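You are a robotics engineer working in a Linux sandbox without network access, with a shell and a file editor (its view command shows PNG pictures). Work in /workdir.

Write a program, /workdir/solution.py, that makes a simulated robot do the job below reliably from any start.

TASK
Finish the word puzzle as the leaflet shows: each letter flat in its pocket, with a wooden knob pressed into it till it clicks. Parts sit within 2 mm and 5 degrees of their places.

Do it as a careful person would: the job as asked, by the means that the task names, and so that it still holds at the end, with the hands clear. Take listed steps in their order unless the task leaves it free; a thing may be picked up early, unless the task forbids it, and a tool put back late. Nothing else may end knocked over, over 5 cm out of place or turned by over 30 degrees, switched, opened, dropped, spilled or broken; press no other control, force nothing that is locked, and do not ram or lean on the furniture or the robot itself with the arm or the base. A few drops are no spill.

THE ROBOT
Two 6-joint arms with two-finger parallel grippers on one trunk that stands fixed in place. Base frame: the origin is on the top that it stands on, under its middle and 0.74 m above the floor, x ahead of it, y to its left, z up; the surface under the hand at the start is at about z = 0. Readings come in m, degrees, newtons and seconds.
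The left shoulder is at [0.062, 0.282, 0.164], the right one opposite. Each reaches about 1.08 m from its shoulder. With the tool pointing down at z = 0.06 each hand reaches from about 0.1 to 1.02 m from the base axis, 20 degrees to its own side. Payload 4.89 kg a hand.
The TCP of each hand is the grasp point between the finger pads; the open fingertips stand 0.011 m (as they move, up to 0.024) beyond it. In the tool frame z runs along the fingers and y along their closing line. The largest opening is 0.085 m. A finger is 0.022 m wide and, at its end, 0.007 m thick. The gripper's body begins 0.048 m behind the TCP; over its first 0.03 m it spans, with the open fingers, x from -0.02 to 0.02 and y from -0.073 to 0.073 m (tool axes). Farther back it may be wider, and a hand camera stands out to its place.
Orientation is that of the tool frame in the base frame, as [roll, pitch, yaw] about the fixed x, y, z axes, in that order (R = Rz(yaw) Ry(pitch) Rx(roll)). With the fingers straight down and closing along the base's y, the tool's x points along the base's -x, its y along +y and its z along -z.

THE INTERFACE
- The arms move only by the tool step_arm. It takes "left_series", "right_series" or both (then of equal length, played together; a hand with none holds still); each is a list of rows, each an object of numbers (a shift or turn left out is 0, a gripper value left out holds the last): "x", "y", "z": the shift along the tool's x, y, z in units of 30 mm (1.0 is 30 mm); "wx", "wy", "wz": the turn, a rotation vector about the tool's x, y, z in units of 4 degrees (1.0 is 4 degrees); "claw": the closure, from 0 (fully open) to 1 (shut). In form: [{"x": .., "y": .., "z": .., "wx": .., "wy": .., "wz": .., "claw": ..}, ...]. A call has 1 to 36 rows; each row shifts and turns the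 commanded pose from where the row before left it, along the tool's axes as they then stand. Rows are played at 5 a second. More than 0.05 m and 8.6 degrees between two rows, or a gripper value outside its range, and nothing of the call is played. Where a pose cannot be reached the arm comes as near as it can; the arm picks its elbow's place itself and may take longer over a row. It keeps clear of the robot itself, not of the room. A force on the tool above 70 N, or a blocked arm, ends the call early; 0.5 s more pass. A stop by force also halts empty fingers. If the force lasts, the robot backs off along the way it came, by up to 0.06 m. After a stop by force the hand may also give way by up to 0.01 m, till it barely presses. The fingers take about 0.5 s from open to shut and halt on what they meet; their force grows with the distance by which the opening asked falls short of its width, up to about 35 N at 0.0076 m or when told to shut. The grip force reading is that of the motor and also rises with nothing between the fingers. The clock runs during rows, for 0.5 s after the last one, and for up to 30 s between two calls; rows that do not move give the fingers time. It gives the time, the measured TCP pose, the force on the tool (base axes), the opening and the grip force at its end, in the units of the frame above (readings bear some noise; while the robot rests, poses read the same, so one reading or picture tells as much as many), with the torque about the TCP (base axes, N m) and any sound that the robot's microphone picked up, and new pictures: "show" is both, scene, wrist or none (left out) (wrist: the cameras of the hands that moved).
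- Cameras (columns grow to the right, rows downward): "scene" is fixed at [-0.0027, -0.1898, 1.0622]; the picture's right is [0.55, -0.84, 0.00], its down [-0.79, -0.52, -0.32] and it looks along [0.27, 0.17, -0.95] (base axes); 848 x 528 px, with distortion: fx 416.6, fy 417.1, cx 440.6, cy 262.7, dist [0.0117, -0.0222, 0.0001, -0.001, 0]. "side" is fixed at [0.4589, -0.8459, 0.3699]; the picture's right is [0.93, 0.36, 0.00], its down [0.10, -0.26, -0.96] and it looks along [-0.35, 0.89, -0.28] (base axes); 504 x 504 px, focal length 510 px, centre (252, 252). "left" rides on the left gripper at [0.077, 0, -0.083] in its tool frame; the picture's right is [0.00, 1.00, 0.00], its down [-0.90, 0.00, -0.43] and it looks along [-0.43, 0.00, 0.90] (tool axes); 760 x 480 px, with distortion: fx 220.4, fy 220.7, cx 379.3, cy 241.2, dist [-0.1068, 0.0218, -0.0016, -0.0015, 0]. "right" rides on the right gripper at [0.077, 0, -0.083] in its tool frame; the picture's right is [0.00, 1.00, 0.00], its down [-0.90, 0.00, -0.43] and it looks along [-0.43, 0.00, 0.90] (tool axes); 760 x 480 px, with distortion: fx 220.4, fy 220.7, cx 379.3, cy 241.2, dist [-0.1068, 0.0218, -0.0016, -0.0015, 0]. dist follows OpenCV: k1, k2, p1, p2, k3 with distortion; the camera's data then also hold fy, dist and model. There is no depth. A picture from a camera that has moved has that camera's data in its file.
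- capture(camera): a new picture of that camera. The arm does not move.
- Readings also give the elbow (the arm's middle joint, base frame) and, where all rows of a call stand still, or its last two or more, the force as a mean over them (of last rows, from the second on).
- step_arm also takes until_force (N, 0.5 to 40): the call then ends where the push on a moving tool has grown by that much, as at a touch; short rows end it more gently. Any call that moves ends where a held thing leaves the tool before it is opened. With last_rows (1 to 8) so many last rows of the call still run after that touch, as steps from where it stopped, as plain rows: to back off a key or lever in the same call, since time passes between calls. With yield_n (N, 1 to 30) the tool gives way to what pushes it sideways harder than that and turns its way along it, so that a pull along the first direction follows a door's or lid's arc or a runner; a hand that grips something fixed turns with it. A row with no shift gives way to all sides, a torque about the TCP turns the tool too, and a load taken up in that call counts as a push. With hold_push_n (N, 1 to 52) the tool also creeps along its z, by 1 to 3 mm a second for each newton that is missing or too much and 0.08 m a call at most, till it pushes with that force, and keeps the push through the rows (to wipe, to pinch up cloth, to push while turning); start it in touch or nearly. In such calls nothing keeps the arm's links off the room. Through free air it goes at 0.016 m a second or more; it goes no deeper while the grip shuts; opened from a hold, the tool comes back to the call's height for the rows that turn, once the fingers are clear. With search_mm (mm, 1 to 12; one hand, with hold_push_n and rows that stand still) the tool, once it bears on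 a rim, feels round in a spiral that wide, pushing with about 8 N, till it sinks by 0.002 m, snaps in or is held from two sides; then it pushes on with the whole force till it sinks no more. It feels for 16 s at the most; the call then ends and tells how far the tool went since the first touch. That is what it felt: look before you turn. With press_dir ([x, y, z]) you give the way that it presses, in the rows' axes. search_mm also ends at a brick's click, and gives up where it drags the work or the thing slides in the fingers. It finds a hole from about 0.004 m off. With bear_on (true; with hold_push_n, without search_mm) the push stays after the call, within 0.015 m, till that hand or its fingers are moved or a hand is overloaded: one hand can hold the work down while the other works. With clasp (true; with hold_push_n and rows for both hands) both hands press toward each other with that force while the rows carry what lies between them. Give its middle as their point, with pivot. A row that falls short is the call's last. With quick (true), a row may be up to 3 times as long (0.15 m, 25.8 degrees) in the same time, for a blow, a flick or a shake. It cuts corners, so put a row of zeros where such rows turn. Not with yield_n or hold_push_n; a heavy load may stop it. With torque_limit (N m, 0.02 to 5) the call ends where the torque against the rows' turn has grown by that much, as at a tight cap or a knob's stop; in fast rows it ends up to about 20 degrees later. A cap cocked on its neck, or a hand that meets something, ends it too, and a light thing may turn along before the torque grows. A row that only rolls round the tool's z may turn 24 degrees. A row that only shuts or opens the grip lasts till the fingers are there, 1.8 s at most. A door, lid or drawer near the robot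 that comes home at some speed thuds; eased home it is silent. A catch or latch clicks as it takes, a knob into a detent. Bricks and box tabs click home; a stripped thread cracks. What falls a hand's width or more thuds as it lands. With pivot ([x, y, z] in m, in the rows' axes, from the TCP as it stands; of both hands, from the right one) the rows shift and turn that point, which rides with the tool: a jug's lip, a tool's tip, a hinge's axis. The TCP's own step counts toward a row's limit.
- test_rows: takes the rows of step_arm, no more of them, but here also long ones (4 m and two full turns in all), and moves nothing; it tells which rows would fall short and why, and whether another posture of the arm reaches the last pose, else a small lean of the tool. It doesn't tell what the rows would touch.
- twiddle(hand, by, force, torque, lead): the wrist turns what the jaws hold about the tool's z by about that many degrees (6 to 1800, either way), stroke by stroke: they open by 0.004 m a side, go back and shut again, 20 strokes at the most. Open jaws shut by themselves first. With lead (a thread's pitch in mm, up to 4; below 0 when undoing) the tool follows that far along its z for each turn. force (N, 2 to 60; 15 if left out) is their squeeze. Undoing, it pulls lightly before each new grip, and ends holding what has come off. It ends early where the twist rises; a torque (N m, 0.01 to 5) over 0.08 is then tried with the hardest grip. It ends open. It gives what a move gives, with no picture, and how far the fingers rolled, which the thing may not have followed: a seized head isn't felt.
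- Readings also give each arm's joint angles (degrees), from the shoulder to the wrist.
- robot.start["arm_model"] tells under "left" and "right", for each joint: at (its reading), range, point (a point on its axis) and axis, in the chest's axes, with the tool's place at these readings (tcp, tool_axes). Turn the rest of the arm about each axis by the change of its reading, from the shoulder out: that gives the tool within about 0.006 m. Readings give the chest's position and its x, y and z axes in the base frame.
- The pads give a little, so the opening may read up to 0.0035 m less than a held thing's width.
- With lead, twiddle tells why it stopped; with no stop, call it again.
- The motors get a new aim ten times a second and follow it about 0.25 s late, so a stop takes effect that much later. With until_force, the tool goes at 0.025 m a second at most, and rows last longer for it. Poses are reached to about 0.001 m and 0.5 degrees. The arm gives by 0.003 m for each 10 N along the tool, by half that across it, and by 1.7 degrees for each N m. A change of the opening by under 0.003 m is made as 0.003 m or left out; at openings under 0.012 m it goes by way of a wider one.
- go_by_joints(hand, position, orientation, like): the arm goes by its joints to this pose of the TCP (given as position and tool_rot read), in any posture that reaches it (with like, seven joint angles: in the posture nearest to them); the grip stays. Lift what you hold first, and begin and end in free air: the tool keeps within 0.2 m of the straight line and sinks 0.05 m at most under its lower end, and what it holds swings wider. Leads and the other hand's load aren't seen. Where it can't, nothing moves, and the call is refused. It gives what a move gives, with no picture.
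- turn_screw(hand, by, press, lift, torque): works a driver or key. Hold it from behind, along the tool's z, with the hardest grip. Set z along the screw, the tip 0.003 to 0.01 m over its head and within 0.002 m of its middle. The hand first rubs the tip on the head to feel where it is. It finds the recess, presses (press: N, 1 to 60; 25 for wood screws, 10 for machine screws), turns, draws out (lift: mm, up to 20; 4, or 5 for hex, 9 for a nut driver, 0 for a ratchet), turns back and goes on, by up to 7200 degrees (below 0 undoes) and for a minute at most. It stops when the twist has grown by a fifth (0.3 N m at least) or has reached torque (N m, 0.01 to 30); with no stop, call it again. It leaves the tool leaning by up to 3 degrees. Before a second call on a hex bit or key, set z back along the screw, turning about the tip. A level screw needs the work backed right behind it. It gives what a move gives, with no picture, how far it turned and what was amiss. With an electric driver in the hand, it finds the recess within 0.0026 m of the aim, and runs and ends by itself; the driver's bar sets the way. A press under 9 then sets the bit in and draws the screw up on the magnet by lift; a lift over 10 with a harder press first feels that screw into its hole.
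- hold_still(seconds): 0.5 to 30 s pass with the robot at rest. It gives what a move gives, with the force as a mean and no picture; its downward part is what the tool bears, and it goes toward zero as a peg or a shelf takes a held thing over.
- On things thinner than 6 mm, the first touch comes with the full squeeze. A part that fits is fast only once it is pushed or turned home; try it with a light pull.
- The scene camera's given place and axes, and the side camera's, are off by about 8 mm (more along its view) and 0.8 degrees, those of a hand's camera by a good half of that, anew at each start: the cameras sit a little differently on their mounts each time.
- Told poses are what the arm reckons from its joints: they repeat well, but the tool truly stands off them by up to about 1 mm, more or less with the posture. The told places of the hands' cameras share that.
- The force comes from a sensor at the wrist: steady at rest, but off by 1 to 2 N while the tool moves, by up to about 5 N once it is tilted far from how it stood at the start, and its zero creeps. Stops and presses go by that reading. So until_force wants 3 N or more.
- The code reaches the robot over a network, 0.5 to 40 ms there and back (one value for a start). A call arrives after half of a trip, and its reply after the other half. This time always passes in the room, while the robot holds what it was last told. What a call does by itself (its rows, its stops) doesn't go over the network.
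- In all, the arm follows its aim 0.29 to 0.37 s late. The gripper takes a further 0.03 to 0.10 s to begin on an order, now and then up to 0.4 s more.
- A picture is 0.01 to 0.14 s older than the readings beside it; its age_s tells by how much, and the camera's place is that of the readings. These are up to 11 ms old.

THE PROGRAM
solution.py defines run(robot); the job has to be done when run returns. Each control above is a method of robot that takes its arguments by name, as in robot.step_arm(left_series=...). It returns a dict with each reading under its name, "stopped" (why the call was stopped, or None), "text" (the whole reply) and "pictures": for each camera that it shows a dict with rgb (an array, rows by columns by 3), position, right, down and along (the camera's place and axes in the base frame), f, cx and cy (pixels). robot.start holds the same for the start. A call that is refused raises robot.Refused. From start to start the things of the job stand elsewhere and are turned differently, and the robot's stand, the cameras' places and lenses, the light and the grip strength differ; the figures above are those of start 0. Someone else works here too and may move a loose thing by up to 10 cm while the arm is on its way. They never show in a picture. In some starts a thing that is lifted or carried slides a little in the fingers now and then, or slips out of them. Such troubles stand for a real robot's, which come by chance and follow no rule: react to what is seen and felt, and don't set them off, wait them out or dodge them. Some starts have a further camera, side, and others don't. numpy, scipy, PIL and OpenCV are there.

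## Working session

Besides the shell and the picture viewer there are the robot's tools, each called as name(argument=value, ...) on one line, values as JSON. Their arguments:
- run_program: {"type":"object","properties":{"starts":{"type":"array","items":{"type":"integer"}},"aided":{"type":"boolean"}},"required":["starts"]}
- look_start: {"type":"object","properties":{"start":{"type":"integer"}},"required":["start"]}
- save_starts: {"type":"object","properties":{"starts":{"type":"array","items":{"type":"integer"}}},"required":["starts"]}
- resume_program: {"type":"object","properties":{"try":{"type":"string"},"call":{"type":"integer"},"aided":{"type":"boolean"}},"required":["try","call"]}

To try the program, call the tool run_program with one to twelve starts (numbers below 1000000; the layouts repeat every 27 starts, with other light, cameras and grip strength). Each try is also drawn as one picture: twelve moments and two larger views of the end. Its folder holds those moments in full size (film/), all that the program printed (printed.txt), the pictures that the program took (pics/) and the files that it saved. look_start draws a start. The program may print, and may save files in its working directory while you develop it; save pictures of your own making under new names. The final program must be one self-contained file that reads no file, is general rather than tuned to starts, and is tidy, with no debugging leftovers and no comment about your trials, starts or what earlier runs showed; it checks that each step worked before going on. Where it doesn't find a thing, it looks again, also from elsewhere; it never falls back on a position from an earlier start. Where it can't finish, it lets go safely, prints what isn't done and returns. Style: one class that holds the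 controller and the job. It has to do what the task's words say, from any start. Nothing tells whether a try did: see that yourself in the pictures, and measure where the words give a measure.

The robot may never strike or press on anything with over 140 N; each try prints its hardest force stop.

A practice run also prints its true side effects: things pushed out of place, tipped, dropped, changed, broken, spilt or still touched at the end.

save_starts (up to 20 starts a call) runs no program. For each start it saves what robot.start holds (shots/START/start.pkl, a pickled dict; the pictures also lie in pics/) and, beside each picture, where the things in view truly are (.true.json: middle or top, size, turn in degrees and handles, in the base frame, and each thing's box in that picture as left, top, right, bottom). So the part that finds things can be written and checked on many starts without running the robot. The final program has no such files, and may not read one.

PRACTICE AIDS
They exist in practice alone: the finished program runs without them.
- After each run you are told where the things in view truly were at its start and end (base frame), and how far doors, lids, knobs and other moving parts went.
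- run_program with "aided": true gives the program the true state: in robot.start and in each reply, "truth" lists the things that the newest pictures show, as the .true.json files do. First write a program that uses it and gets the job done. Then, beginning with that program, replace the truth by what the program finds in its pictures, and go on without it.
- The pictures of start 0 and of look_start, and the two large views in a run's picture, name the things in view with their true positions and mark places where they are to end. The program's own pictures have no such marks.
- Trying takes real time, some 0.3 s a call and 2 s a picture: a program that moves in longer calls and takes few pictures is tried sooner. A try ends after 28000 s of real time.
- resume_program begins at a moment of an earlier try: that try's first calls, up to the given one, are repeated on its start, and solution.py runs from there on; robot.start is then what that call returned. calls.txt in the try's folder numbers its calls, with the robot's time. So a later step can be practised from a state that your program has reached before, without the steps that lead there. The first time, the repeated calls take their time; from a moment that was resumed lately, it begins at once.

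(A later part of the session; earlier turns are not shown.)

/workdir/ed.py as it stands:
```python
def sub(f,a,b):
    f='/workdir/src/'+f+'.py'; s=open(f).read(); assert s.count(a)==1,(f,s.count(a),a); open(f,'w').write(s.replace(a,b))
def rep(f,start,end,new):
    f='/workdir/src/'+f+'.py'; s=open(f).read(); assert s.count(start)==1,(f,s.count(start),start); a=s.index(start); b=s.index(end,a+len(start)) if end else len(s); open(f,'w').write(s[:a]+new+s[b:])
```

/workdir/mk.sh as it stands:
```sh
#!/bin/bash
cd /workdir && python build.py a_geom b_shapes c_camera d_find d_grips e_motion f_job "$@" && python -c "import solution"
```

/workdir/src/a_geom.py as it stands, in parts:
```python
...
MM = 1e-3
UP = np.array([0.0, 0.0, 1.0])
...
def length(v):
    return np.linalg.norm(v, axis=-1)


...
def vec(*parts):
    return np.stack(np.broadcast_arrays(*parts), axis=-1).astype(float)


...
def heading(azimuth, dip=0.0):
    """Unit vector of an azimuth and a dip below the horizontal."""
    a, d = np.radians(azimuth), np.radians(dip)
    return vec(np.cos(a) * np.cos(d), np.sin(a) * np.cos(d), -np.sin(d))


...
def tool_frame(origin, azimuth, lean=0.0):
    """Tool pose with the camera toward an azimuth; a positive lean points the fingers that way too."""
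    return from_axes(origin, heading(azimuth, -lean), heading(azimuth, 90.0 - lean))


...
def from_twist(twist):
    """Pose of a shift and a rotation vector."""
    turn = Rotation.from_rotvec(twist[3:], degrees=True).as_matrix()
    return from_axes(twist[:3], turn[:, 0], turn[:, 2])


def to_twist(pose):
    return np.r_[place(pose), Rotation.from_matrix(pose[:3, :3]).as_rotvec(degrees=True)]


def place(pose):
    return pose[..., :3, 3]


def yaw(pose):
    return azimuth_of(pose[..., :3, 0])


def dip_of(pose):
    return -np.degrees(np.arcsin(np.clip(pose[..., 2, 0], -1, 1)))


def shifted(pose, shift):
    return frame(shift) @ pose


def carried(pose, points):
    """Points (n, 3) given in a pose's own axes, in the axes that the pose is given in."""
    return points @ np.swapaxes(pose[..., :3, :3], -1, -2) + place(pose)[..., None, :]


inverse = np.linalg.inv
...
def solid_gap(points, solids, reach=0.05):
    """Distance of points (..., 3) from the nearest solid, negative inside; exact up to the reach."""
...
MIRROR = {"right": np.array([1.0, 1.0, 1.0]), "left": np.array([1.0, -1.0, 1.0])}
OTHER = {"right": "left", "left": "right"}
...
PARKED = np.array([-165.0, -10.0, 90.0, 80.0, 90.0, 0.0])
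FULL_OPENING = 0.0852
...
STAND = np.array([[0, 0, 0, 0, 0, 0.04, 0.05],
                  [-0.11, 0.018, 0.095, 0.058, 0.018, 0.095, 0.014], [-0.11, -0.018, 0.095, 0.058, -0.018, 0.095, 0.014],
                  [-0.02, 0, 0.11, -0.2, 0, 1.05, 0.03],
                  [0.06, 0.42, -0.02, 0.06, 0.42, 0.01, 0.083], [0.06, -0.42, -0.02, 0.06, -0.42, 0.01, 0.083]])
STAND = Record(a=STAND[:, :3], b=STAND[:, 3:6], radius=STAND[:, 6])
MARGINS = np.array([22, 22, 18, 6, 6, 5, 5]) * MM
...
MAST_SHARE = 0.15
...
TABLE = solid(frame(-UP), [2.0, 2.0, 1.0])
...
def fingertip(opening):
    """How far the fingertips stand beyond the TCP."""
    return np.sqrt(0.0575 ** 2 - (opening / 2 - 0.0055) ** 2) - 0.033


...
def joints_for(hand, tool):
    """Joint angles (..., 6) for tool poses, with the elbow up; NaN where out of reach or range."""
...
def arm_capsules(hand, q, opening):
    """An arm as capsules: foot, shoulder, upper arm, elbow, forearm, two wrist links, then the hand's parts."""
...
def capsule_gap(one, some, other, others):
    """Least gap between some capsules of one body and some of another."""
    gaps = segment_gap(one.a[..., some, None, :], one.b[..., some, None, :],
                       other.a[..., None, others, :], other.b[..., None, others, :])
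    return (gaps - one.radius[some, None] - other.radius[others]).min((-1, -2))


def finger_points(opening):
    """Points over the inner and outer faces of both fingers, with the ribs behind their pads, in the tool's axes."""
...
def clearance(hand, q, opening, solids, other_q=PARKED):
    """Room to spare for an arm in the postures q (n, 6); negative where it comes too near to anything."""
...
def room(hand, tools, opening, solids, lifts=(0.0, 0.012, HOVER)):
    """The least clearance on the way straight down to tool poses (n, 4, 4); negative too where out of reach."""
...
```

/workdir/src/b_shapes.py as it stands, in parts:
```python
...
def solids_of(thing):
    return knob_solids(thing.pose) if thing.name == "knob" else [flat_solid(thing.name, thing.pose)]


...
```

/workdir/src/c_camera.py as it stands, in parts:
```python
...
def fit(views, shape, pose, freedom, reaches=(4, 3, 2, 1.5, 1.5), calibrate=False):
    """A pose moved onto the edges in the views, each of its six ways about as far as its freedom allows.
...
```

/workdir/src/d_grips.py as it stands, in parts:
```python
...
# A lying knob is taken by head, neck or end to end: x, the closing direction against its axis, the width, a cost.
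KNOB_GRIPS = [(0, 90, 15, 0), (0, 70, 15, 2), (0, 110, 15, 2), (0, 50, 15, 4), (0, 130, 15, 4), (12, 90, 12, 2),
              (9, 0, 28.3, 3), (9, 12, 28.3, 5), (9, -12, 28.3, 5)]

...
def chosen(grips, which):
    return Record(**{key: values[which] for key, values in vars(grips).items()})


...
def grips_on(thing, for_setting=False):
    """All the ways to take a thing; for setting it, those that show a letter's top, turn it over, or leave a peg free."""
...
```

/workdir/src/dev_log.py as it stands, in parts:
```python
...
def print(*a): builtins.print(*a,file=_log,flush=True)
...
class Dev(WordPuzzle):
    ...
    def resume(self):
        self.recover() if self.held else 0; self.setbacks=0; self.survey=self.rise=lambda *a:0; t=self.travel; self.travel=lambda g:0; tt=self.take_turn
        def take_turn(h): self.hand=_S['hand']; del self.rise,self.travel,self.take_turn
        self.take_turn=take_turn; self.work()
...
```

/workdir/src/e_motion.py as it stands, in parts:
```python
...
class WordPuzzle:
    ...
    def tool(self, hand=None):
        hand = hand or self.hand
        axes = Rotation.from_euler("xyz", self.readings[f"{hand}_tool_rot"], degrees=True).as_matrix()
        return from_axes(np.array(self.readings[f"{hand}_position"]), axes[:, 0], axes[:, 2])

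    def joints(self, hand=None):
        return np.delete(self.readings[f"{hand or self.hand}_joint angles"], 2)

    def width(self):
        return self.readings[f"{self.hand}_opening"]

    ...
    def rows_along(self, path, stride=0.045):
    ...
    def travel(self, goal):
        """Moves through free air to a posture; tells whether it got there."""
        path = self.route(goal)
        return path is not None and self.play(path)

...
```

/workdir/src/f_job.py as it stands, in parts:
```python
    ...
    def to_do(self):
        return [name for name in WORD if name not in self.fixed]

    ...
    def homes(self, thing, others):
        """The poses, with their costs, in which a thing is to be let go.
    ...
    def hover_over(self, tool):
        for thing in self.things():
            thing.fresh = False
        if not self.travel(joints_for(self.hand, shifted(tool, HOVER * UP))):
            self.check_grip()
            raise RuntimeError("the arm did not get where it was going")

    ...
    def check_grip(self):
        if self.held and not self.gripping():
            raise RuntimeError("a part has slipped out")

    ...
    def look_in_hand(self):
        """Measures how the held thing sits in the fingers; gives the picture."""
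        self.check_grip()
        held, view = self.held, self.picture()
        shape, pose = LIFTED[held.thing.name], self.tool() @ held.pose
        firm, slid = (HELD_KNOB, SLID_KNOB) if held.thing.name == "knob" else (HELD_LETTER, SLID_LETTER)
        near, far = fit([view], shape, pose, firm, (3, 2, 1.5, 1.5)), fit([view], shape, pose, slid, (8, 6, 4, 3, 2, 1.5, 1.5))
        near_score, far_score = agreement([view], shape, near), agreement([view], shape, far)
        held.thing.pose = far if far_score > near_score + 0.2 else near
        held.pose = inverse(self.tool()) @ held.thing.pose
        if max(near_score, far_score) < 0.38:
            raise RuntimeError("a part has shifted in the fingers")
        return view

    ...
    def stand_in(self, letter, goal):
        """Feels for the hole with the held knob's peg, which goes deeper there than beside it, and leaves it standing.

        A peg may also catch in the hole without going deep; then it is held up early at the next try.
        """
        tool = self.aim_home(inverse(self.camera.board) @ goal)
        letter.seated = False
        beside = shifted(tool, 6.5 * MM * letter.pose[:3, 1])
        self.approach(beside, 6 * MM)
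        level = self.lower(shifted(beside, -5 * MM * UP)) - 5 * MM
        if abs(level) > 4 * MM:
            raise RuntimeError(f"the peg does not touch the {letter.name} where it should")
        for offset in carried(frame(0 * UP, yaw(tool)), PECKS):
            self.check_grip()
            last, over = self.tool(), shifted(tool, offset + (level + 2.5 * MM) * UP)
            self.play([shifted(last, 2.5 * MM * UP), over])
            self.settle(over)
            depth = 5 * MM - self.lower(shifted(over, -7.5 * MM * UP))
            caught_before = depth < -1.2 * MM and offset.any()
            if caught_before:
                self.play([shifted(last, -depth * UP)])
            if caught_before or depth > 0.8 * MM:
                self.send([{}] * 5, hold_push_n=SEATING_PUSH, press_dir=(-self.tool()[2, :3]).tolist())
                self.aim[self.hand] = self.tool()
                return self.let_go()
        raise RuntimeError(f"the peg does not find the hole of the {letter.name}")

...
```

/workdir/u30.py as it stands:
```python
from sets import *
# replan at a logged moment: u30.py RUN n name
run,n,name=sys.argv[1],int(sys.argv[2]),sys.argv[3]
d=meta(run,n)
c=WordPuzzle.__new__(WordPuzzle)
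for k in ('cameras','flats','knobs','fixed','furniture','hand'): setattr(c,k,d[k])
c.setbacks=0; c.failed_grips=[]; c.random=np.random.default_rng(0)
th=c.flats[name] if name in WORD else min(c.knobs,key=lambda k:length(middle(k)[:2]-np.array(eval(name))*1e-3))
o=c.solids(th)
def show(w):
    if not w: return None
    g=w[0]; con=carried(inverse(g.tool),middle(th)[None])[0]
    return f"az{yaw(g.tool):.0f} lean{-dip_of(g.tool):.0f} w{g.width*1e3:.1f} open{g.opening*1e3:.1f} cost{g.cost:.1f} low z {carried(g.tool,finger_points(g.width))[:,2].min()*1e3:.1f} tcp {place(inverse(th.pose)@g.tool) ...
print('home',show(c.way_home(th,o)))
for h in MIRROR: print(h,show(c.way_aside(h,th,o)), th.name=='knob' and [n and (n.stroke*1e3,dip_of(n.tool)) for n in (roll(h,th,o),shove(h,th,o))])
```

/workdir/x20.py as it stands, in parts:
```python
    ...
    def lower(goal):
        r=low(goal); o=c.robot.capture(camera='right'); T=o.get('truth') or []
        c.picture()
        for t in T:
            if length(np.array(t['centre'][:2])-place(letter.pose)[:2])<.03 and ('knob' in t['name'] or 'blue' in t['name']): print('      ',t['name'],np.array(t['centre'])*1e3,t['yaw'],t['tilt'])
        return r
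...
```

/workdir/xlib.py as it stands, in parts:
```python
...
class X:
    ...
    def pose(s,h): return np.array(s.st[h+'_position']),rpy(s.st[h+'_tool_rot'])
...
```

```bash
cd /workdir && cat > e62.py <<'EOF'
from ed import *
sub('f_job','''        near, far = fit([view], shape, pose, firm, (3, 2, 1.5, 1.5)), fit([view], shape, pose, slid, (8, 6, 4, 3, 2, 1.5, 1.5))
''','''        near = fit([view], shape, pose, firm, (3, 2, 1.5, 1.5))
        far = fit([view], shape, pose, slid, (8, 6, 4, 3, 2, 1.5, 1.5))
''')
sub('f_job','far_score) < 0.38','far_score) < 0.35')
sub('f_job','caught_before = depth < -1.2 * MM and offset.any()','caught_before = depth < -1.2 * MM')
EOF
python e62.py; cat > u63.py <<'EOF'
import re,glob,numpy as np,collections
R=[]
for f in sorted(glob.glob('runs/0[2-4]*/log.txt')):
    if f[5:8]<'023' or f[5:8]=='042': continue
    L=[l for l in open(f)]
    for i,l in enumerate(L):
        m=re.match(r'take (\w+) knob\((\S+),(\S+),(\S+) y(\S+) d(\S+)\) az(\S+) lean(\S+) w(\S+) open(\S+) cost(\S+) v(\d+)',l)
        if not m: continue
        nxt=next(x for x in L[i+1:]+['end'] if 'holds' in x or 'Setback' in x or x=='end')
        x,y,z,yw,d,az,lean,w,op,cost=map(float,m.groups()[1:11])
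        ang=abs((az+90-yw+90)%180-90)
        R.append((f[5:-8],m[12],round(x),round(y),z,d,round(ang/10)*10,lean,w,op,cost,'ok' if 'holds' in nxt else nxt[nxt.index(':')+2:-2]))
c=collections.defaultdict(lambda:[0,0])
for r in R:
    if r[-1] in('ok','the grip is not the one planned','a part has slipped out','the fingers came down on something'):
        k=(r[8],r[6],'table' if r[4]<9.5 else 'perched'); c[k][0]+=1; c[k][1]+=r[-1]!='ok'
for k in sorted(c): print(k,c[k])
for r in R:
    if r[-1] not in('ok',): print(*r)
print([ (r[6],r[7],r[10],r[-1]=='ok') for r in R if r[8]==15 and r[6]<90 and r[5]<30])
EOF
python u63.py | cut -c1-900
```

```text
(12.0, 20, 'table') [1, 0]
(12.0, 30, 'table') [2, 0]
(12.0, 80, 'table') [1, 0]
(12.0, 90, 'perched') [7, 3]
(12.0, 90, 'table') [2, 0]
(15.0, 10, 'perched') [1, 0]
(15.0, 50, 'table') [1, 1]
(15.0, 70, 'perched') [3, 0]
(15.0, 70, 'table') [8, 1]
(15.0, 90, 'perched') [72, 11]
(15.0, 90, 'table') [439, 7]
(28.3, 0, 'perched') [1, 0]
(28.3, 0, 'table') [29, 0]
(28.3, 10, 'table') [13, 0]
023_start26 56 291 278 8.1 6.6 90 45.0 15.0 27.0 4.4 the arm did not get where it was going
023_start26 59 291 278 7.9 6.2 90 45.0 15.0 27.0 4.4 the arm did not get where it was going
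023_start26 98 291 278 7.6 7.2 90 45.0 15.0 27.0 4.2 the arm did not get where it was going
023_start26 101 291 278 8.0 6.5 90 45.0 15.0 27.0 4.4 the arm did not get where it was going
023_start26 104 291 278 7.9 6.2 90 45.0 15.0 27.0 4.8 the arm did not get where it was going
023_start26 125 245 -40 18.2 -10.3 90 0.0 12.0 24.0 4.8 a part has slipped out
023_start26 129 244 -37 18.3 -10.1 90 0.0 12.0 24.0 4.8 a part has slipped out
023_start26 133 242 -37 18.1 -14.6 90 0.0 12.0 24.0 4.5 a part has slipped out
025_start108 106 286 57 13.4 35.1 90 0.0 15.0 27.0 3.2 a part is not where it was
025_start108 110 287 58 14.4 34.5 90 0.0 15.0 27.0 2.0 the grip is not the one planned
025_start110 107 205 -20 18.8 7.8 90 0.0 15.0 27.0 4.5 the grip is not the one planned
030_start131 46 176 -107 7.7 6.5 90 0.0 15.0 27.0 0.4 a part has slipped out
030_start134 58 396 -213 7.9 6.8 90 45.0 15.0 27.0 4.3 a part has slipped out
030_start134 93 248 86 18.4 -2.1 90 0.0 15.0 27.0 0.8 the fingers came down on something
030_start134 97 240 84 25.7 38.0 90 0.0 15.0 27.0 0.0 the grip is not the one planned
030_start134 101 247 99 19.9 9.6 90 0.0 15.0 27.0 3.8 the grip is not the one planned
030_start136 30 280 171 12.7 6.9 90 0.0 15.0 27.0 6.7 the grip is not the one planned
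030_start136 34 278 174 13.2 6.5 90 0.0 15.0 27.0 5.8 the grip is not the one planned
030_start136 57 288 178 12.9 6.1 90 0.0 15.0 27.0 6.3 the grip is not the one planned
030_start137 112 45 -34 8.5 6.5 0 52.0 28.3 40.3 7.5 the hand was held up on its way down
030_start137 119 45 -34 8.5 6.1 10 -40.0 28.3 40.3 9.5 the hand was held up on its way down
030_start137 126 45 -34 8.3 6.2 0 52.0 28.3 40.3 11.9 the hand was held up on its way down
030_start137 133 45 -34 8.4 6.3 10 -40.0 28.3 40.3 15.1 the hand was held up on its way down
030_start137 140 45 -34 8.3 6.3 0 40.0 28.3 40.3 16.5 the hand was held up on its way down
030_start137 147 45 -34 8.5 5.9 10 -40.0 28.3 40.3 19.2 the hand was held up on its way down
030_start137 154 45 -34 8.0 5.9 0 52.0 28.3 40.3 22.4 the hand was held up on its way down
030_start137 161 45 -34 8.3 6.3 0 40.0 28.3 40.3 24.9 the hand was held up on its way down
030_start137 168 45 -34 8.0 6.6 10 -40.0 28.3 40.3 22.5 the hand was held up on its way down
030_start137 175 46 -34 8.7 5.9 0 52.0 28.3 40.3 28.0 the hand was held up on its way down
030_start137 182 45 -34 8.1 6.9 10 -40.0 28.3 40.3 31.2 the hand was held up on its way down
030_start137 189 45 -34 8.4 5.6 10 -40.0 28.3 40.3 30.8 the hand was held up on its way down
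030_start137 196 45 -34 8.3 6.3 10 52.0 28.3 40.3 33.8 the hand was held up on its way down
030_start137 203 45 -34 8.0 6.0 0 40.0 28.3 40.3 37.7 the hand was held up on its way down
030_start137 210 45 -34 8.1 5.7 10 -40.0 28.3 40.3 34.5 the hand was held up on its way down
030_start137 217 45 -34 8.1 6.6 0 52.0 28.3 40.3 40.6 the hand was held up on its way down
038_start146 110 206 27 19.0 4.3 90 0.0 15.0 27.0 4.2 a part has slipped out
038_start146 123 224 42 18.9 7.8 90 0.0 15.0 27.0 4.3 the grip is not the one planned
038_start147 72 378 90 7.9 7.0 90 52.0 15.0 22.0 7.8 the fingers came down on something
038_start147 76 378 90 8.2 7.0 90 52.0 15.0 22.0 11.6 the fingers came down on something
038_start147 100 378 90 8.0 7.2 90 52.0 15.0 22.0 15.6 the fingers came down on something
038_start147 104 378 90 8.5 7.5 90 52.0 15.0 22.0 19.4 the fingers came down on something
038_start147 108 378 90 8.2 6.4 90 52.0 15.0 22.0 24.7 the fingers came down on something
040_start167 82 119 310 7.7 7.2 90 45.0 15.0 27.0 4.2 the arm did not get where it was going
041_start172 38 179 415 7.8 6.8 70 -20.0 15.0 27.0 5.2 the grip is not the one planned
041_start172 42 171 422 8.2 6.3 50 52.0 15.0 27.0 10.4 the grip is not the one planned
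041_start173 71 246 95 19.0 7.1 90 0.0 15.0 27.0 4.2 the grip is not the one planned
[(70, 0.0, 3.2, True), (70, -20.0, 5.2, True), (70, 0.0, 4.0, True), (70, -20.0, 5.2, True), (70, 0.0, 8.0, True), (70, 0.0, 4.5, True), (70, 40.0, 7.3, True), (70, 20.0, 8.0, True), (70, -20.0, 5.2, True), (70, -20.0, 5.2, False), (50, 52.0, 10.4, False), (70, 0.0, 4.0, True)]
```

```bash
cd /workdir && cat > x21.py <<'EOF'
def experiment(c):
    foot=vec(.06,.42,0)
    def ok(t):
        rows=c.rows_along([t],4.0)
        tw=to_twist(inverse(c.aim['right'])@t)
        r=c.robot.test_rows(right_series=rows); return r['text']
    first=True
    for b in (-32,0,-70):
      for az,lean in ((180,52),(180,40),(180,20),(0,-40),(0,-20),(180,0),(0,0),(90,0)):
        def T(d): return tool_frame(foot+d*heading(b)+.022*UP,b+az,lean)
        if np.isnan(joints_for('right',T(.16))[0]): continue
        c.opening['right']=.024
        if not c.travel(joints_for('right',shifted(T(.17),.06*UP))): continue
        res=[]
        for d in np.arange(.135,.074,-.005):
            t=ok(T(d)); 
            if first: print(t[:300]); first=False
            m=clearance('right',joints_for('right',T(d))[None],.024,[],c.joints('left'))[0]
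            if 'short' in t and 'no row' not in t.lower() and 'none' not in t.lower(): res=(d*1e3,m*1e3,t[:200]); break
        print(b,az,lean,res)
EOF
python xp.py 041_start172 77 x21.py; grep -n "test_rows" x*.py | head -5
```

```text
resume at call 351
x21.py:6:        r=c.robot.test_rows(right_series=rows); return r['text']
x3.py:17:        r=c.robot.test_rows(**{hand+'_series':rows}); out.append((hand,T,q,r['text'])); n+=1
```

resume_program(try="041_start172", call=351)

```text
start 172: the program ran to its end; ended at 644 s after 115 calls; force stops 0; side effects: none; picture: runs/043_start172/film.png
truly, at the start (base frame, m): red letter middle [0.118, 0.076, 0.006], turned -67.0 degrees; yellow letter middle [0.287, 0.556, 0.006], turned -98.0 degrees; green letter middle [0.479, 0.334, 0.006], turned 79.0 degrees; blue letter middle [0.44, 0.001, 0.006], turned 174.0 degrees; wooden knob middle [0.316, 0.035, 0.006], turned -129.0 degrees; wooden knob middle [0.424, 0.17, 0.006], turned 77.0 degrees; wooden knob middle [0.172, 0.412, 0.006], turned 144.0 degrees; wooden knob middle [0.385, 0.446, 0.006], turned 171.0 degrees; white supply box middle [0.35, 0.71, 0.028], turned -87.0 degrees; knob block middle [0.385, 0.21, 0.009], turned -90.0 degrees; leaflet middle [0.662, 0.285, 0.133], turned -89.0 degrees; puzzle board middle [0.265, 0.21, 0.006], turned -90.0 degrees; brown supply box middle [0.62, 0.73, 0.05], turned -85.0 degrees; brown supply box middle [0.36, -0.29, 0.028], turned -94.0 degrees
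truly, at the end (base frame, m): red letter middle [0.264, 0.308, 0.011], turned -89.0 degrees; yellow letter middle [0.265, 0.245, 0.011], turned -90.0 degrees; green letter middle [0.266, 0.178, 0.011], turned -90.0 degrees; blue letter middle [0.265, 0.114, 0.011], turned -90.0 degrees; wooden knob middle [0.28, 0.178, 0.024], turned 135.0 degrees; wooden knob middle [0.258, 0.323, 0.024], turned -59.0 degrees; wooden knob middle [0.144, 0.388, 0.007], turned -115.0 degrees; wooden knob middle [0.257, 0.259, 0.024], turned 120.0 degrees; puzzle board middle [0.265, 0.21, 0.006], turned -90.0 degrees; knob block middle [0.385, 0.21, 0.009], turned -90.0 degrees
done PLA t 644.4 pics 78
```

```bash
cd /workdir && cut -c1-260 runs/043_start172/log.txt | head -40
```

```text
every row is in reach
-32 180 52 (np.float64(104.99999999999999), np.float64(-5.533415283812772), "right hand would fall short: row 1 (row 1: the arm would meet the robot's body; short by 0.029 m and 0.0 degrees; no clear posture reaches the last pose from here; it does with the to
-32 180 40 (np.float64(104.99999999999999), np.float64(-19.39360902523076), "right hand would fall short: row 1 (row 1: the arm would meet the robot's body; short by 0.006 m and 0.0 degrees; no clear posture reaches the last pose from here; it does with the to
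-32 180 20 (np.float64(130.0), np.float64(-36.90490143184587), 'right hand would fall short: row 1 (row 1: the arm would meet the other arm; short by 0.009 m and 0.0 degrees; no clear posture reaches the last pose from here; it does with the tool turned by [-3
-32 0 -40 (np.float64(104.99999999999999), np.float64(-5.533415283813868), "right hand would fall short: row 1 (row 1: the arm would meet the robot's body; short by 0.004 m and 0.0 degrees; no clear posture reaches the last pose from here; it does with the too
-32 0 -20 (np.float64(104.99999999999999), np.float64(-18.20003293542353), "right hand would fall short: row 1 (row 1: the arm would meet the robot's body; short by 0.007 m and 0.0 degrees; no clear posture reaches the last pose from here; it does with the too
    ASTRAY [ 0.3  0.2  0.4  0.3  0.9 -9.7] [ 68.8  43.1  69.5 112.4  89.1  91.1]
    travel failed [ 69.   43.   69.6 112.6  90.  101. ]
-32 0 0 (np.float64(130.0), np.float64(-24.00000000002398), 'right hand would fall short: row 1 (row 1: the arm would meet the other arm; short by 0.008 m and 0.0 degrees; no clear posture reaches the last pose from here; it does with the tool turned by [-3.0,
-32 90 0 (np.float64(135.0), np.float64(-24.800000000023505), "right hand would fall short: row 1 (row 1: the arm would meet the robot's body; short by 0.025 m and 0.0 degrees; no clear posture reaches the last pose from here; it does with the tool turned by [
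0 180 40 (np.float64(104.99999999999999), np.float64(-20.697579366205026), "right hand would fall short: row 1 (row 1: the arm would meet the robot's body; short by 0.03 m and 0.0 degrees; no clear posture reaches the last pose from here)")
0 180 20 (np.float64(135.0), np.float64(-31.904901431790137), 'right hand would fall short: row 1 (row 1: the arm would meet the other arm; short by 0.016 m and 0.0 degrees; no clear posture reaches the last pose from here; it does with the tool turned by [10.
0 0 -40 (np.float64(104.99999999999999), np.float64(-5.533415283741981), "right hand would fall short: row 1 (row 1: the arm would meet the robot's body; short by 0.019 m and 0.0 degrees; no clear posture reaches the last pose from here)")
0 0 -20 (np.float64(104.99999999999999), np.float64(-18.200032935367602), "right hand would fall short: row 1 (row 1: the arm would meet the robot's body; short by 0.012 m and 0.0 degrees; no clear posture reaches the last pose from here)")
    ASTRAY [  0.4  -0.1   0.4  -0.3   1.9 -19.8] [69.1 58.2 41.1 98.6 88.2 49.2]
    travel failed [69.6 57.9 41.8 99.7 90.  69.6]
0 0 0 (np.float64(135.0), np.float64(-18.99999999996877), "right hand would fall short: row 1 (row 1: the arm would meet the robot's body; short by 0.017 m and 0.0 degrees; no clear posture reaches the last pose from here; it does with the tool turned by [15."
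0 90 0 (np.float64(135.0), np.float64(-24.799999999968797), "right hand would fall short: row 1 (row 1: the arm would meet the robot's body; short by 0.027 m and 0.0 degrees; no clear posture reaches the last pose from here)")
-70 180 52 (np.float64(109.99999999999999), np.float64(-0.6862762063634189), "right hand would fall short: row 1 (row 1: the arm would meet the robot's body; short by 0.026 m and 0.0 degrees; another posture of the arm reaches the last pose)")
-70 180 40 (np.float64(104.99999999999999), np.float64(-19.393609025291575), "right hand would fall short: row 1 (row 1: the arm would meet the robot's body; short by 0.014 m and 0.0 degrees; no clear posture reaches the last pose from here; it does with the t
-70 180 20 (np.float64(130.0), np.float64(-36.90490143190847), 'right hand would fall short: row 1 (row 1: the arm would meet the other arm; short by 0.006 m and 0.0 degrees; no clear posture reaches the last pose from here; it does with the tool turned by [7.
-70 0 -40 (np.float64(104.99999999999999), np.float64(-5.533415283873196), "right hand would fall short: row 1 (row 1: the arm would meet the robot's body; short by 0.014 m and 0.0 degrees; no clear posture reaches the last pose from here; it does with the too
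-70 0 -20 (np.float64(104.99999999999999), np.float64(-18.20003293548398), "right hand would fall short: row 1 (row 1: the arm would meet the robot's body; short by 0.01 m and 0.0 degrees; no clear posture reaches the last pose from here)")
-70 180 0 (np.float64(135.0), np.float64(-69.00000000008238), 'right hand would fall short: row 1 (row 1: the arm would meet the other arm; short by 0.067 m and 0.0 degrees; no clear posture reaches the last pose from here; it does with the tool turned by [13.
-70 0 0 (np.float64(125.0), np.float64(-29.000000000082856), 'right hand would fall short: row 1 (row 1: the arm would meet the other arm; short by 0.011 m and 0.0 degrees; no clear posture reaches the last pose from here; it does with the tool turned by [6.0,
-70 90 0 (np.float64(135.0), np.float64(-24.800000000082388), "right hand would fall short: row 1 (row 1: the arm would meet the robot's body; short by 0.026 m and 0.0 degrees; no clear posture reaches the last pose from here; it does with the tool turned by [
```

```bash
cd /workdir && cat > e63.py <<'EOF'
from ed import *
sub('d_grips','''KNOB_GRIPS = [(0, 90, 15, 0), (0, 70, 15, 2), (0, 110, 15, 2), (0, 50, 15, 4), (0, 130, 15, 4), (12, 90, 12, 2),
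              (9, 0, 28.3, 3), (9, 12, 28.3, 5), (9, -12, 28.3, 5)]''','''KNOB_GRIPS = [(0, 90, 15, 0), (0, 70, 15, 4), (0, 110, 15, 4), (0, 50, 15, 10), (0, 130, 15, 10), (12, 90, 12, 2),
              (15.5, 90, 12, 6), (9, 0, 28.3, 3), (9, 12, 28.3, 4), (9, -12, 28.3, 4)]''')
EOF
python e63.py; cat sets.py | head -20; for n in 38 42 78; do python u30.py 041_start172 $n 160,400; done
```

```text
from lv import *
import re,glob
COL=dict(P='red l',L='yellow l',A='green l',Y='blue l')
def true_letter(truth,name):
    T=[t for t in truth or [] if COL[name] in t['name']]
    if T: t=T[0]; return frame(np.array(t['centre']),t['yaw'])@frame(vec(-dict(P=.0149,L=.01385).get(name,0),0,-.0055)),t
    return None,None
def inspections(pat):
    for f in sorted(glob.glob(f'runs/{pat}/log.txt')):
        run=f.split('/')[1]
        for m in re.finditer(r'inspect \[([^\]]*)\] v(\d+)-(\d+)',open(f).read()):
            yield run,np.array(m[1].split(),float)*MM,list(range(int(m[2]),int(m[3])+1))
def meta(run,n):
    return pickle.load(open(f'/workdir/runs/{run}/v_{n:03d}.pkl','rb'))
home None
right az10 lean-20 w15.0 open27.0 cost7.2 low z 1.8 tcp [-9.51  2.58 19.76] [None, None]
left az-170 lean52 w15.0 open27.0 cost8.0 low z 1.8 tcp [-11.91   3.59  16.43] [None, None]
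home None
right az175 lean52 w15.0 open27.0 cost16.4 low z 2.2 tcp [-14.27  10.41  16.26] [None, None]
left az-165 lean52 w15.0 open27.0 cost9.2 low z 4.2 tcp [-14.37   4.47  18.27] [None, None]
home None
right None [None, None]
left None [None, None]
```

```bash
cd /workdir && cat > u64.py <<'EOF'
import sys
exec(open('u30.py').read().split("def show")[0])
def terms(hand,q,opening,solids,other_q=PARKED):
    arm, other = arm_capsules(hand, q, opening), arm_capsules(OTHER[hand], other_q, FULL_OPENING)
    balls = np.linspace(arm.a[:, 4:11], arm.b[:, 4:11], 5, axis=2)
    return np.array([capsule_gap(arm, np.s_[5:], arm, np.s_[:3]) - 0.036,
                   capsule_gap(arm, np.s_[8:], arm, np.s_[3:5]) - 0.02,
                   capsule_gap(arm, np.s_[2:], other, np.s_[:]) - 0.036,
                   (capsule_gap(arm, np.s_[2:4], STAND, np.s_[3:4]) - 0.028) * MAST_SHARE,
                   capsule_gap(arm, np.s_[4:], STAND, np.s_[:]) - 0.007,
                   (solid_gap(balls, solids + [TABLE], 0.07) - (arm.radius[4:11] + MARGINS)[:, None]).min((1, 2)),
                   solid_gap(carried(arm.tool, finger_points(opening)) + MM * UP, solids).min(1) - 1.2 * MM]).T
print(place(th.pose)*1e3,yaw(th.pose))
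g=grips_on(th)
for h in MIRROR:
    q=joints_for(h,g.tool); ok=np.isfinite(q[:,0]); G=chosen(g,ok); t=terms(h,q[ok],G.opening,o+solids_of(th))
    seen=set()
    for i in np.argsort(-t.min(1)):
        key=(round(yaw(G.tool[i])),round(dip_of(G.tool[i])),G.width[i])
        if key in seen: continue
        seen.add(key); print(h,key,'cost %.1f'%G.cost[i],t[i]*1e3,room(h,G.tool[i:i+1],G.opening[i],o+solids_of(th))*1e3,q[ok][i].round())
        if len(seen)>6: break
EOF
python u64.py 041_start172 38 160,400;  python u64.py 041_start172 78 160,400
```

```text
[179.02 415.02   7.76] -150.19042315862774
right (10, 40, np.float64(0.015)) cost 8.5 [281.85 177.5   12.01   4.8   20.7    8.     4.43] [-1000.] [  63.   78.   10.   62.   59. -134.]
right (10, 20, np.float64(0.015)) cost 8.5 [276.48 155.8    7.68   3.49  23.8    8.     3.84] [3.49] [  67.   64.   36.   90.   73. -124.]
right (170, -52, np.float64(0.015)) cost 15.9 [274.89 187.16  21.5   10.08  29.12   8.     2.69] [2.69] [59. 66. 43. 84. 43. 58.]
right (30, 20, np.float64(0.015)) cost 4.1 [279.93 154.06   3.73   1.3   14.14   8.     2.34] [-5.44] [  69.   72.   20.   76.   78. -143.]
right (170, -40, np.float64(0.015)) cost 14.4 [273.58 173.77   5.39   8.77  24.62   8.     1.28] [1.28] [62. 62. 47. 94. 52. 67.]
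right (-10, 40, np.float64(0.015)) cost 14.4 [273.58 177.78  16.47   8.77  24.62   8.     1.28] [1.28] [  62.   62.   47.   94.   52. -113.]
right (-10, 20, np.float64(0.015)) cost 14.5 [272.84 143.37   7.71   4.65  25.15   8.     0.21] [0.21] [  66.   58.   50.  103.   71. -104.]
left (30, 40, np.float64(0.015)) cost 4.5 [  5.46  97.05 531.36  32.02  14.19   8.     4.94] [-2.47] [-46. -12. 153. 101. 100. 168.]
left (-170, -52, np.float64(0.015)) cost 9.2 [ 13.7   69.66 575.74  34.61  24.91   8.     4.66] [4.66] [-30.   3. 145.  98. 106. -13.]
left (10, 40, np.float64(0.015)) cost 8.4 [ 15.11  87.48 539.69  31.14  23.27   8.     4.44] [4.44] [-33.  -9. 151. 104. 105. 162.]
left (170, -52, np.float64(0.015)) cost 15.9 [ 21.5   55.03 561.16  31.1   29.12   8.     2.69] [2.69] [-17.   4. 145. 101. 111. -18.]
left (-150, -52, np.float64(0.015)) cost 7.1 [  1.38  83.21 597.78  38.97  21.59   8.     2.32] [0.39] [-43.   3. 146.  98. 101.  -8.]
left (-10, 40, np.float64(0.015)) cost 14.4 [ 16.47  76.61 542.85  28.69  24.62   8.     1.28] [1.28] [-21.  -9. 152. 107. 109. 155.]
left (132, -52, np.float64(0.028300000000000002)) cost 9.3 [ -5.35  24.38 554.8   27.68   1.82  -5.47   0.54] [-5.47] [  6.   1. 152. 109. 122. -29.]
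[135.92 391.19   8.26] -31.25526012472921
right (149, -52, np.float64(0.012)) cost 13.2 [263.85 181.48  -4.16  11.93   3.53  -5.51   0.66] [-5.51] [ 59.  52.  78. 130.  38.  90.]
right (169, -52, np.float64(0.015)) cost 9.9 [270.09 186.9  -15.96   9.92  -8.31   8.     2.29] [-15.96] [61. 59. 57. 94. 41. 62.]
right (149, -52, np.float64(0.015)) cost 5.9 [264.2  181.04 -16.24  11.04  -8.59   1.92   4.8 ] [-16.24] [ 60.  52.  78. 132.  38.  92.]
right (149, -40, np.float64(0.012)) cost 12.4 [264.52 167.56 -16.77   9.47   2.58   8.     2.4 ] [-16.77] [ 62.  50.  76. 129.  50.  94.]
right (-11, 52, np.float64(0.015)) cost 9.2 [270.04 195.22 -19.39   9.81 -11.03 -19.12   3.58] [-19.39] [  61.   59.   57.   95.   41. -118.]
right (-31, 40, np.float64(0.012)) cost 11.2 [264.52 164.46  -5.37   9.47   2.58 -20.29   4.88] [-20.29] [ 62.  50.  76. 129.  50. -86.]
right (-11, 40, np.float64(0.015)) cost 8.4 [269.43 176.26 -21.05   7.64 -12.65   3.21   2.58] [-21.05] [  63.   56.   60.  103.   52. -110.]
left (149, -52, np.float64(0.012)) cost 11.2 [ -4.19  50.36 554.08  27.96   3.5   -5.51   4.66] [-5.51] [  2.   1. 149. 102. 113. -19.]
left (149, -52, np.float64(0.015)) cost 5.9 [-16.24  47.56 554.01  28.09  -8.59   1.92   4.8 ] [-16.24] [  0.  -1. 151. 102. 114. -20.]
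left (169, -52, np.float64(0.015)) cost 9.9 [-18.52  59.31 555.34  30.4   -8.31   8.     2.29] [-18.52] [-14.  -1. 151. 100. 110. -16.]
left (-11, 52, np.float64(0.015)) cost 9.2 [-19.39  79.12 554.17  30.46 -11.03 -19.12   3.58] [-19.39] [-14.  -2. 151. 100. 110. 164.]
left (-31, 40, np.float64(0.012)) cost 11.2 [ -5.37  73.34 553.9   24.99   2.58 -20.29   4.88] [-20.29] [ -3. -13. 155. 107. 111. 153.]
left (9, 52, np.float64(0.015)) cost 17.9 [-21.42  87.23 561.58  34.35 -13.79 -10.75  -5.54] [-21.42] [-29.  -2. 152.  99. 106. 167.]
left (129, -52, np.float64(0.015)) cost 11.9 [-21.71  34.75 534.91  27.53 -14.08   8.    -1.38] [-21.71] [ 14.  -2. 153. 105. 118. -25.]
```

```bash
cd /workdir && cat > e64.py <<'EOF'
from ed import *
sub('d_grips','''KNOB_GRIPS = [(0, 90, 15, 0), (0, 70, 15, 4), (0, 110, 15, 4), (0, 50, 15, 10), (0, 130, 15, 10), (12, 90, 12, 2),
              (15.5, 90, 12, 6), (9, 0, 28.3, 3), (9, 12, 28.3, 4), (9, -12, 28.3, 4)]''','''KNOB_GRIPS = [(0, 90, 15, 0), (0, 70, 15, 4), (0, 110, 15, 4), (12, 90, 12, 2),
              (9, 0, 28.3, 3), (9, 12, 28.3, 4), (9, -12, 28.3, 4)]''')
EOF
python e64.py
cat > x22.py <<'EOF'
def experiment(c):
    letter=c.flats[c.to_do[0]]; letter.seated=True
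    goals,_=c.homes(c.held.thing,[])
    g=min(goals,key=lambda g:length(to_twist(inverse(g@inverse(c.held.pose))@c.tool())[3:]))
    look=c.look_in_hand
    def bad():
        p=c.held.pose; v=look(); c.held.pose=p@from_twist(np.array([.1e-3,-1.6e-3,-.4e-3,0,3.7,1.])); return v
    c.look_in_hand=bad
    c.stand_in(letter,g); del c.look_in_hand
    c.resume()
EOF
python xp.py 041_start181 83 x22.py
```

```text
resume at call 387
```

resume_program(try="041_start181", call=387)

```text
start 181: the program ran to its end; ended at 765 s after 128 calls; force stops 0; side effects: none; picture: runs/044_start181/film.png
truly, at the start (base frame, m): red letter middle [0.322, -0.123, 0.006], turned -91.0 degrees; yellow letter middle [0.302, 0.384, 0.006], turned 136.0 degrees; green letter middle [0.438, 0.303, 0.006], turned 7.0 degrees; blue letter middle [0.103, -0.008, 0.006], turned 26.0 degrees; wooden knob middle [0.486, -0.01, 0.006], turned -27.0 degrees; wooden knob middle [0.279, -0.015, 0.018], turned 153.0 degrees; wooden knob middle [0.378, 0.235, 0.007], turned -34.0 degrees; wooden knob middle [0.396, -0.166, 0.006], turned 13.0 degrees; brown supply box middle [0.62, 0.63, 0.05], turned -85.0 degrees; leaflet middle [0.627, 0.18, 0.133], turned -95.0 degrees; knob block middle [0.385, 0.11, 0.009], turned -90.0 degrees; white supply box middle [0.35, 0.61, 0.028], turned -87.0 degrees; puzzle board middle [0.265, 0.11, 0.006], turned -90.0 degrees; white supply box middle [0.61, -0.42, 0.05], turned -92.0 degrees
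truly, at the end (base frame, m): red letter middle [0.266, 0.207, 0.011], turned -90.0 degrees; yellow letter middle [0.265, 0.145, 0.011], turned -91.0 degrees; green letter middle [0.266, 0.078, 0.011], turned -90.0 degrees; blue letter middle [0.266, 0.014, 0.011], turned -90.0 degrees; wooden knob middle [0.266, 0.015, 0.024], turned -42.0 degrees; wooden knob middle [0.258, 0.159, 0.024], turned -60.0 degrees; wooden knob middle [0.28, 0.078, 0.024], turned 28.0 degrees; wooden knob middle [0.26, 0.222, 0.024], turned -30.0 degrees; puzzle board middle [0.265, 0.11, 0.006], turned -90.0 degrees; knob block middle [0.385, 0.11, 0.009], turned -90.0 degrees; leaflet middle [0.627, 0.18, 0.133], turned -95.0 degrees
done PLAY t 765.4 pics 113
```

```bash
cd /workdir && cut -c1-170 runs/044_start181/log.txt | awk '!/send until/' | head -70
```

```text
 <look 0.93> <look 0.94>    in hand v84 w14.4 [-0.3 -0.4 -0.  -0.   0.1 -0.9] knob(266.2,12.9,89.8 y-72.7 d89.1) 
    board [-0.4 -0.  -0.1] az29 lean-28 [277.5  22.2  55. ]
    lower short 5.5 stand_in
    lower short 4.6 stand_in
    lower short 4.8 stand_in
    lower short 4.9 stand_in
    lower short 4.8 stand_in
    lower short 0.2 stand_in
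    send hold_push_n=13 |  |  [277.1  20.6  42.4] w0.0 [-3.7 -0.6  7.8]
inspect [271.3  12.8  10.5] v85-87 t642.4
    Y(266.1,13.8,5.0 y-90.2 d-0.0 r0.0) seated 
inspect [408.9 121.4  17.3] v88-90 t651.2
    Y(266.1,13.8,5.0 y-90.2 d-0.0 r0.0) seated 
    block(386.0,108.8,-0.0 y-90.1 d0.0 r0.0)  
inspect [408.9 171.4  17.3] v91-93 t656.3
    Y(266.1,13.8,5.0 y-90.2 d-0.0 r0.0) seated 
scan 8 P(267.1,221.0,5.0 y-90.4 d-0.0 r0.0) L(266.1,157.6,5.0 y-91.2 d-0.0 r0.0) A(266.2,77.2,5.0 y-90.4 d-0.0 r0.0) Y(266.1,13.8,5.0 y-90.2 d-0.0 r0.0) block(386.2,108.9
inspect [153.2 -18.7   7. ] v102-104 t690.2
    Y(266.1,13.8,5.0 y-90.2 d-0.0 r0.0) seated 
    knob(155.3,-13.7,7.9 y-130.4 d6.5)  
take right knob(155.3,-13.7,7.9 y-130.4 d6.5) az-130 lean52 w15.0 open27.0 cost3.2 v105
 <come 1.00>    lower short 0.1 take
    holds w15.3 [ 0.2  0.  -0.  -0.1 -0.2  0.2]
 <look 0.95> <look 0.94>    in hand v106 w15.3 [ 0.1 -0.9  0.  -0.  -0.1 -2.2] knob(266.6,13.1,88.6 y-10.3 d87.7) 
    board [-0.   0.2  0.2] az76 lean-32 [270.2  29.3  53. ]
    lower short 6.1 stand_in
    lower short 3.5 stand_in
    send hold_push_n=13 |  |  [270.9  29.8  52.2] w14.7 [-3.7 -0.  10.6]
inspect [271.3  13.8  10.5] v107-109 t736.9
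    Y(266.4,13.7,5.0 y-90.3 d-0.0 r0.0) seated 
    knob(267.0,14.2,37.6 y-134.7 d88.9)  
press Y
    lower short 6.8 press
    send hold_push_n=8 |  |  [266.6  14.1  66. ] w0.0 [0.2 0.1 8.1]
    send hold_push_n=14 |  |  [266.1  14.   65.1] w0.0 [ 0.3 -0.2 13.5]
    send hold_push_n=19 |  | snap [266.7  14.   61.8] w0.0 [-0.3 -0.6 15.8]
    lower short 2.5 press
PRESSED Y True 761.0
```

```bash
cd /workdir && cat > e65.py <<'EOF'
from ed import *
sub('f_job','''            self.check_grip()
            last, over''','''            last, over''')
sub('f_job','''            caught_before = depth''','''            self.check_grip()
            caught_before = depth''')
EOF
python e65.py; sed -i 's/\[.1e-3,-1.6e-3,-.4e-3,0,3.7,1.\]/[1e-3,.6e-3,-.5e-3,0,6.4,.8]/' x22.py; python xp.py 041_start173 119 x22.py
```

```text
resume at call 545
```

resume_program(try="041_start173", call=545)

```text
start 173: the program ran to its end; ended at 868 s after 14 calls; force stops 0; side effects: none; picture: runs/045_start173/film.png
truly, at the start (base frame, m): red letter middle [0.098, 0.017, 0.006], turned 162.0 degrees; yellow letter middle [0.091, 0.29, 0.006], turned -153.0 degrees; green letter middle [0.078, 0.177, 0.006], turned -80.0 degrees; blue letter middle [0.218, -0.138, 0.006], turned 26.0 degrees; wooden knob middle [0.29, 0.033, 0.006], turned -145.0 degrees; wooden knob middle [0.118, 0.283, 0.017], turned 35.0 degrees; wooden knob middle [0.305, 0.23, 0.006], turned 127.0 degrees; wooden knob middle [0.098, 0.211, 0.006], turned -90.0 degrees; leaflet middle [0.561, 0.087, 0.133], turned -100.0 degrees; knob block middle [0.335, 0.11, 0.009], turned -90.0 degrees; white supply box middle [0.3, 0.61, 0.028], turned -87.0 degrees; brown supply box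 middle [0.57, 0.63, 0.05], turned -85.0 degrees; puzzle board middle [0.215, 0.11, 0.006], turned -90.0 degrees
truly, at the end (base frame, m): red letter middle [0.215, 0.208, 0.011], turned -91.0 degrees; yellow letter middle [0.216, 0.145, 0.011], turned -90.0 degrees; green letter middle [0.216, 0.078, 0.011], turned -91.0 degrees; blue letter middle [0.216, 0.013, 0.011], turned -90.0 degrees; wooden knob middle [0.23, 0.077, 0.024], turned 28.0 degrees; wooden knob middle [0.208, 0.159, 0.024], turned -12.0 degrees; wooden knob middle [0.209, 0.223, 0.024], turned 1.0 degrees; wooden knob middle [0.126, -0.093, 0.007], turned -136.0 degrees; puzzle board middle [0.216, 0.11, 0.006], turned -90.0 degrees; knob block middle [0.335, 0.11, 0.009], turned -90.0 degrees; leaflet middle [0.561, 0.087, 0.133], turned -100.0 degrees; brown supply box middle [0.31, -0.39, 0.028], turned -94.0 degrees
CRASH eriment
    c.stand_in(letter,g); del c.look_in_hand
    ~~~~~~~~~~^^^^^^^^^^
  File "solution.py", line 1602, in stand_in
    self.check_grip()
    ~~~~~~~~~~~~~~~^^
  File "solution.py", line 1516, in check_grip
    raise RuntimeError("a part has slipped out")
RuntimeError: a part has slipped out

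done PLA t 868.0 pics 121
```

```bash
cd /workdir && cut -c1-170 runs/045_start173/log.txt | head -24; tail -16 runs/045_start173/calls.txt | cut -c1-200; grep -n "" runs/041_start173/calls.txt | sed -n 545,560p | cut -c1-200
```

```text
 <look 0.88> <look 0.87>    in hand v120 w14.4 [0.3 0.4 0.  0.  0.  1. ] knob(216.8,13.7,89.0 y34.5 d89.0) 
    board [ 0.   0.2 -0.1] az-45 lean-25 [226.4   3.6  55.5]
    send until_force=5.0 | touch |  [232.9   3.9  55.6] w14.4 [-1.1  1.1  2.2]
    send until_force=5.0 | touch |  [233.    3.9  55.6] w14.4 [-0.9  1.6  1.9]
    lower short 5.1 stand_in
    send until_force=5.0 | stopped in row 4 (right hand): the held thing left the tool; the commanded pose is now the |  [226.5   4.4  51. ] w0.0 [-0.9  0.8  1.2]
    lower short 0.4 stand_in
Traceback (most recent call last):
  File "solution.py", line 1882, in run
    try: experiment(c)
         ~~~~~~~~~~^^^
  File "solution.py", line 1893, in experiment
    c.stand_in(letter,g); del c.look_in_hand
    ~~~~~~~~~~^^^^^^^^^^
  File "solution.py", line 1602, in stand_in
    self.check_grip()
    ~~~~~~~~~~~~~~~^^
  File "solution.py", line 1516, in check_grip
    raise RuntimeError("a part has slipped out")
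RuntimeError: a part has slipped out

544 849.5 s step_arm
545 849.5 s capture
546 850.8 s step_arm
547 850.8 s capture
548 853.7 s step_arm
549 855.0 s step_arm
550 856.3 s step_arm
551 857.6 s step_arm
552 859.0 s step_arm
553 860.0 s step_arm
554 861.5 s step_arm
555 862.9 s step_arm
556 864.2 s step_arm
557 865.5 s step_arm
558 866.6 s step_arm
559 868.0 s step_arm
545:545 849.5 s capture
546:546 852.3 s step_arm
547:547 853.6 s step_arm
548:548 854.9 s step_arm
549:549 856.2 s step_arm
550:550 857.5 s step_arm
551:551 858.6 s step_arm
552:552 860.1 s step_arm
553:553 861.3 s step_arm
554:554 862.3 s step_arm
555:555 863.8 s step_arm
556:556 865.0 s step_arm
557:557 865.9 s step_arm
558:558 867.5 s step_arm
559:559 868.8 s step_arm
560:560 870.1 s step_arm
```

```bash
cd /workdir && cat > x23.py <<'EOF'
def experiment(c):
    letter=c.flats[c.to_do[0]]; letter.seated=True
    goals,_=c.homes(c.held.thing,[])
    g=min(goals,key=lambda g:length(to_twist(inverse(g@inverse(c.held.pose))@c.tool())[3:]))
    print('held',place(c.held.pose)*1e3,c.held.pose[:3,0],'tip',fingertip(c.width())*1e3,c.readings['right_grip_force'])
    c.stand_in(letter,g)
EOF
python xp.py 041_start173 119 x23.py
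```

```text
resume at call 545
```

resume_program(try="041_start173", call=545)

```text
start 173: the program ran to its end; ended at 874 s after 18 calls; force stops 0; side effects: none; picture: runs/046_start173/film.png
truly, at the start (base frame, m): red letter middle [0.098, 0.017, 0.006], turned 162.0 degrees; yellow letter middle [0.091, 0.29, 0.006], turned -153.0 degrees; green letter middle [0.078, 0.177, 0.006], turned -80.0 degrees; blue letter middle [0.218, -0.138, 0.006], turned 26.0 degrees; wooden knob middle [0.29, 0.033, 0.006], turned -145.0 degrees; wooden knob middle [0.118, 0.283, 0.017], turned 35.0 degrees; wooden knob middle [0.305, 0.23, 0.006], turned 127.0 degrees; wooden knob middle [0.098, 0.211, 0.006], turned -90.0 degrees; leaflet middle [0.561, 0.087, 0.133], turned -100.0 degrees; knob block middle [0.335, 0.11, 0.009], turned -90.0 degrees; white supply box middle [0.3, 0.61, 0.028], turned -87.0 degrees; brown supply box middle [0.57, 0.63, 0.05], turned -85.0 degrees; puzzle board middle [0.215, 0.11, 0.006], turned -90.0 degrees
truly, at the end (base frame, m): red letter middle [0.215, 0.208, 0.011], turned -91.0 degrees; yellow letter middle [0.216, 0.145, 0.011], turned -90.0 degrees; green letter middle [0.216, 0.078, 0.011], turned -91.0 degrees; blue letter middle [0.216, 0.013, 0.011], turned -90.0 degrees; wooden knob middle [0.23, 0.077, 0.024], turned 28.0 degrees; wooden knob middle [0.208, 0.159, 0.024], turned -12.0 degrees; wooden knob middle [0.209, 0.223, 0.024], turned 1.0 degrees; wooden knob middle [0.217, 0.013, 0.031], turned -150.0 degrees; puzzle board middle [0.216, 0.11, 0.006], turned -90.0 degrees; knob block middle [0.335, 0.11, 0.009], turned -90.0 degrees; leaflet middle [0.561, 0.087,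 0.133], turned -100.0 degrees; brown supply box middle [0.31, -0.39, 0.028], turned -94.0 degrees
done PLA t 873.9 pics 121
```

```bash
cd /workdir && cut -c1-170 runs/046_start173/log.txt | head -24; sed -i 's/    c.stand_in(letter,g); del c.look_in_hand/    try: c.stand_in(letter,g)\n    except RuntimeError as e: print(e)/; /c.resume()/d; s/\[1e-3,.6e-3,-.5e-3,0,6.4,.8\]/[1e-3,.2e-3,-.5e-3,0,6.4,.8]/' x22.py; python xp.py 041_start173 119 x22.py
```

```text
held [-5.6  0.  19.8] [0.5 0.  0.8] tip 24.47486407117463 45.0
 <look 0.87> <look 0.86>    in hand v120 w14.4 [ 0.1  0.4 -0.   0.   0.   1. ] knob(216.7,13.7,88.7 y35.5 d89.0) 
    board [-0.1  0.  -0.1] az-45 lean-32 [227.3   2.9  53. ]
    send until_force=5.0 | touch |  [234.1   3.3  53.9] w14.4 [-1.4  0.9  2.3]
    send until_force=5.0 | touch |  [234.2   3.3  53.9] w14.4 [-1.   1.3  2. ]
    lower short 5.9 stand_in
    send until_force=5.0 | touch |  [227.    3.   53.5] w14.4 [-1.1  1.1  1.5]
    send until_force=5.0 | touch |  [227.    2.8  52.6] w14.4 [-0.9  1.1  1.6]
    lower short 3.7 stand_in
    send hold_push_n=13 |  |  [227.4   2.7  52.3] w14.4 [-3.  -0.2 10.6]
resume at call 545
```

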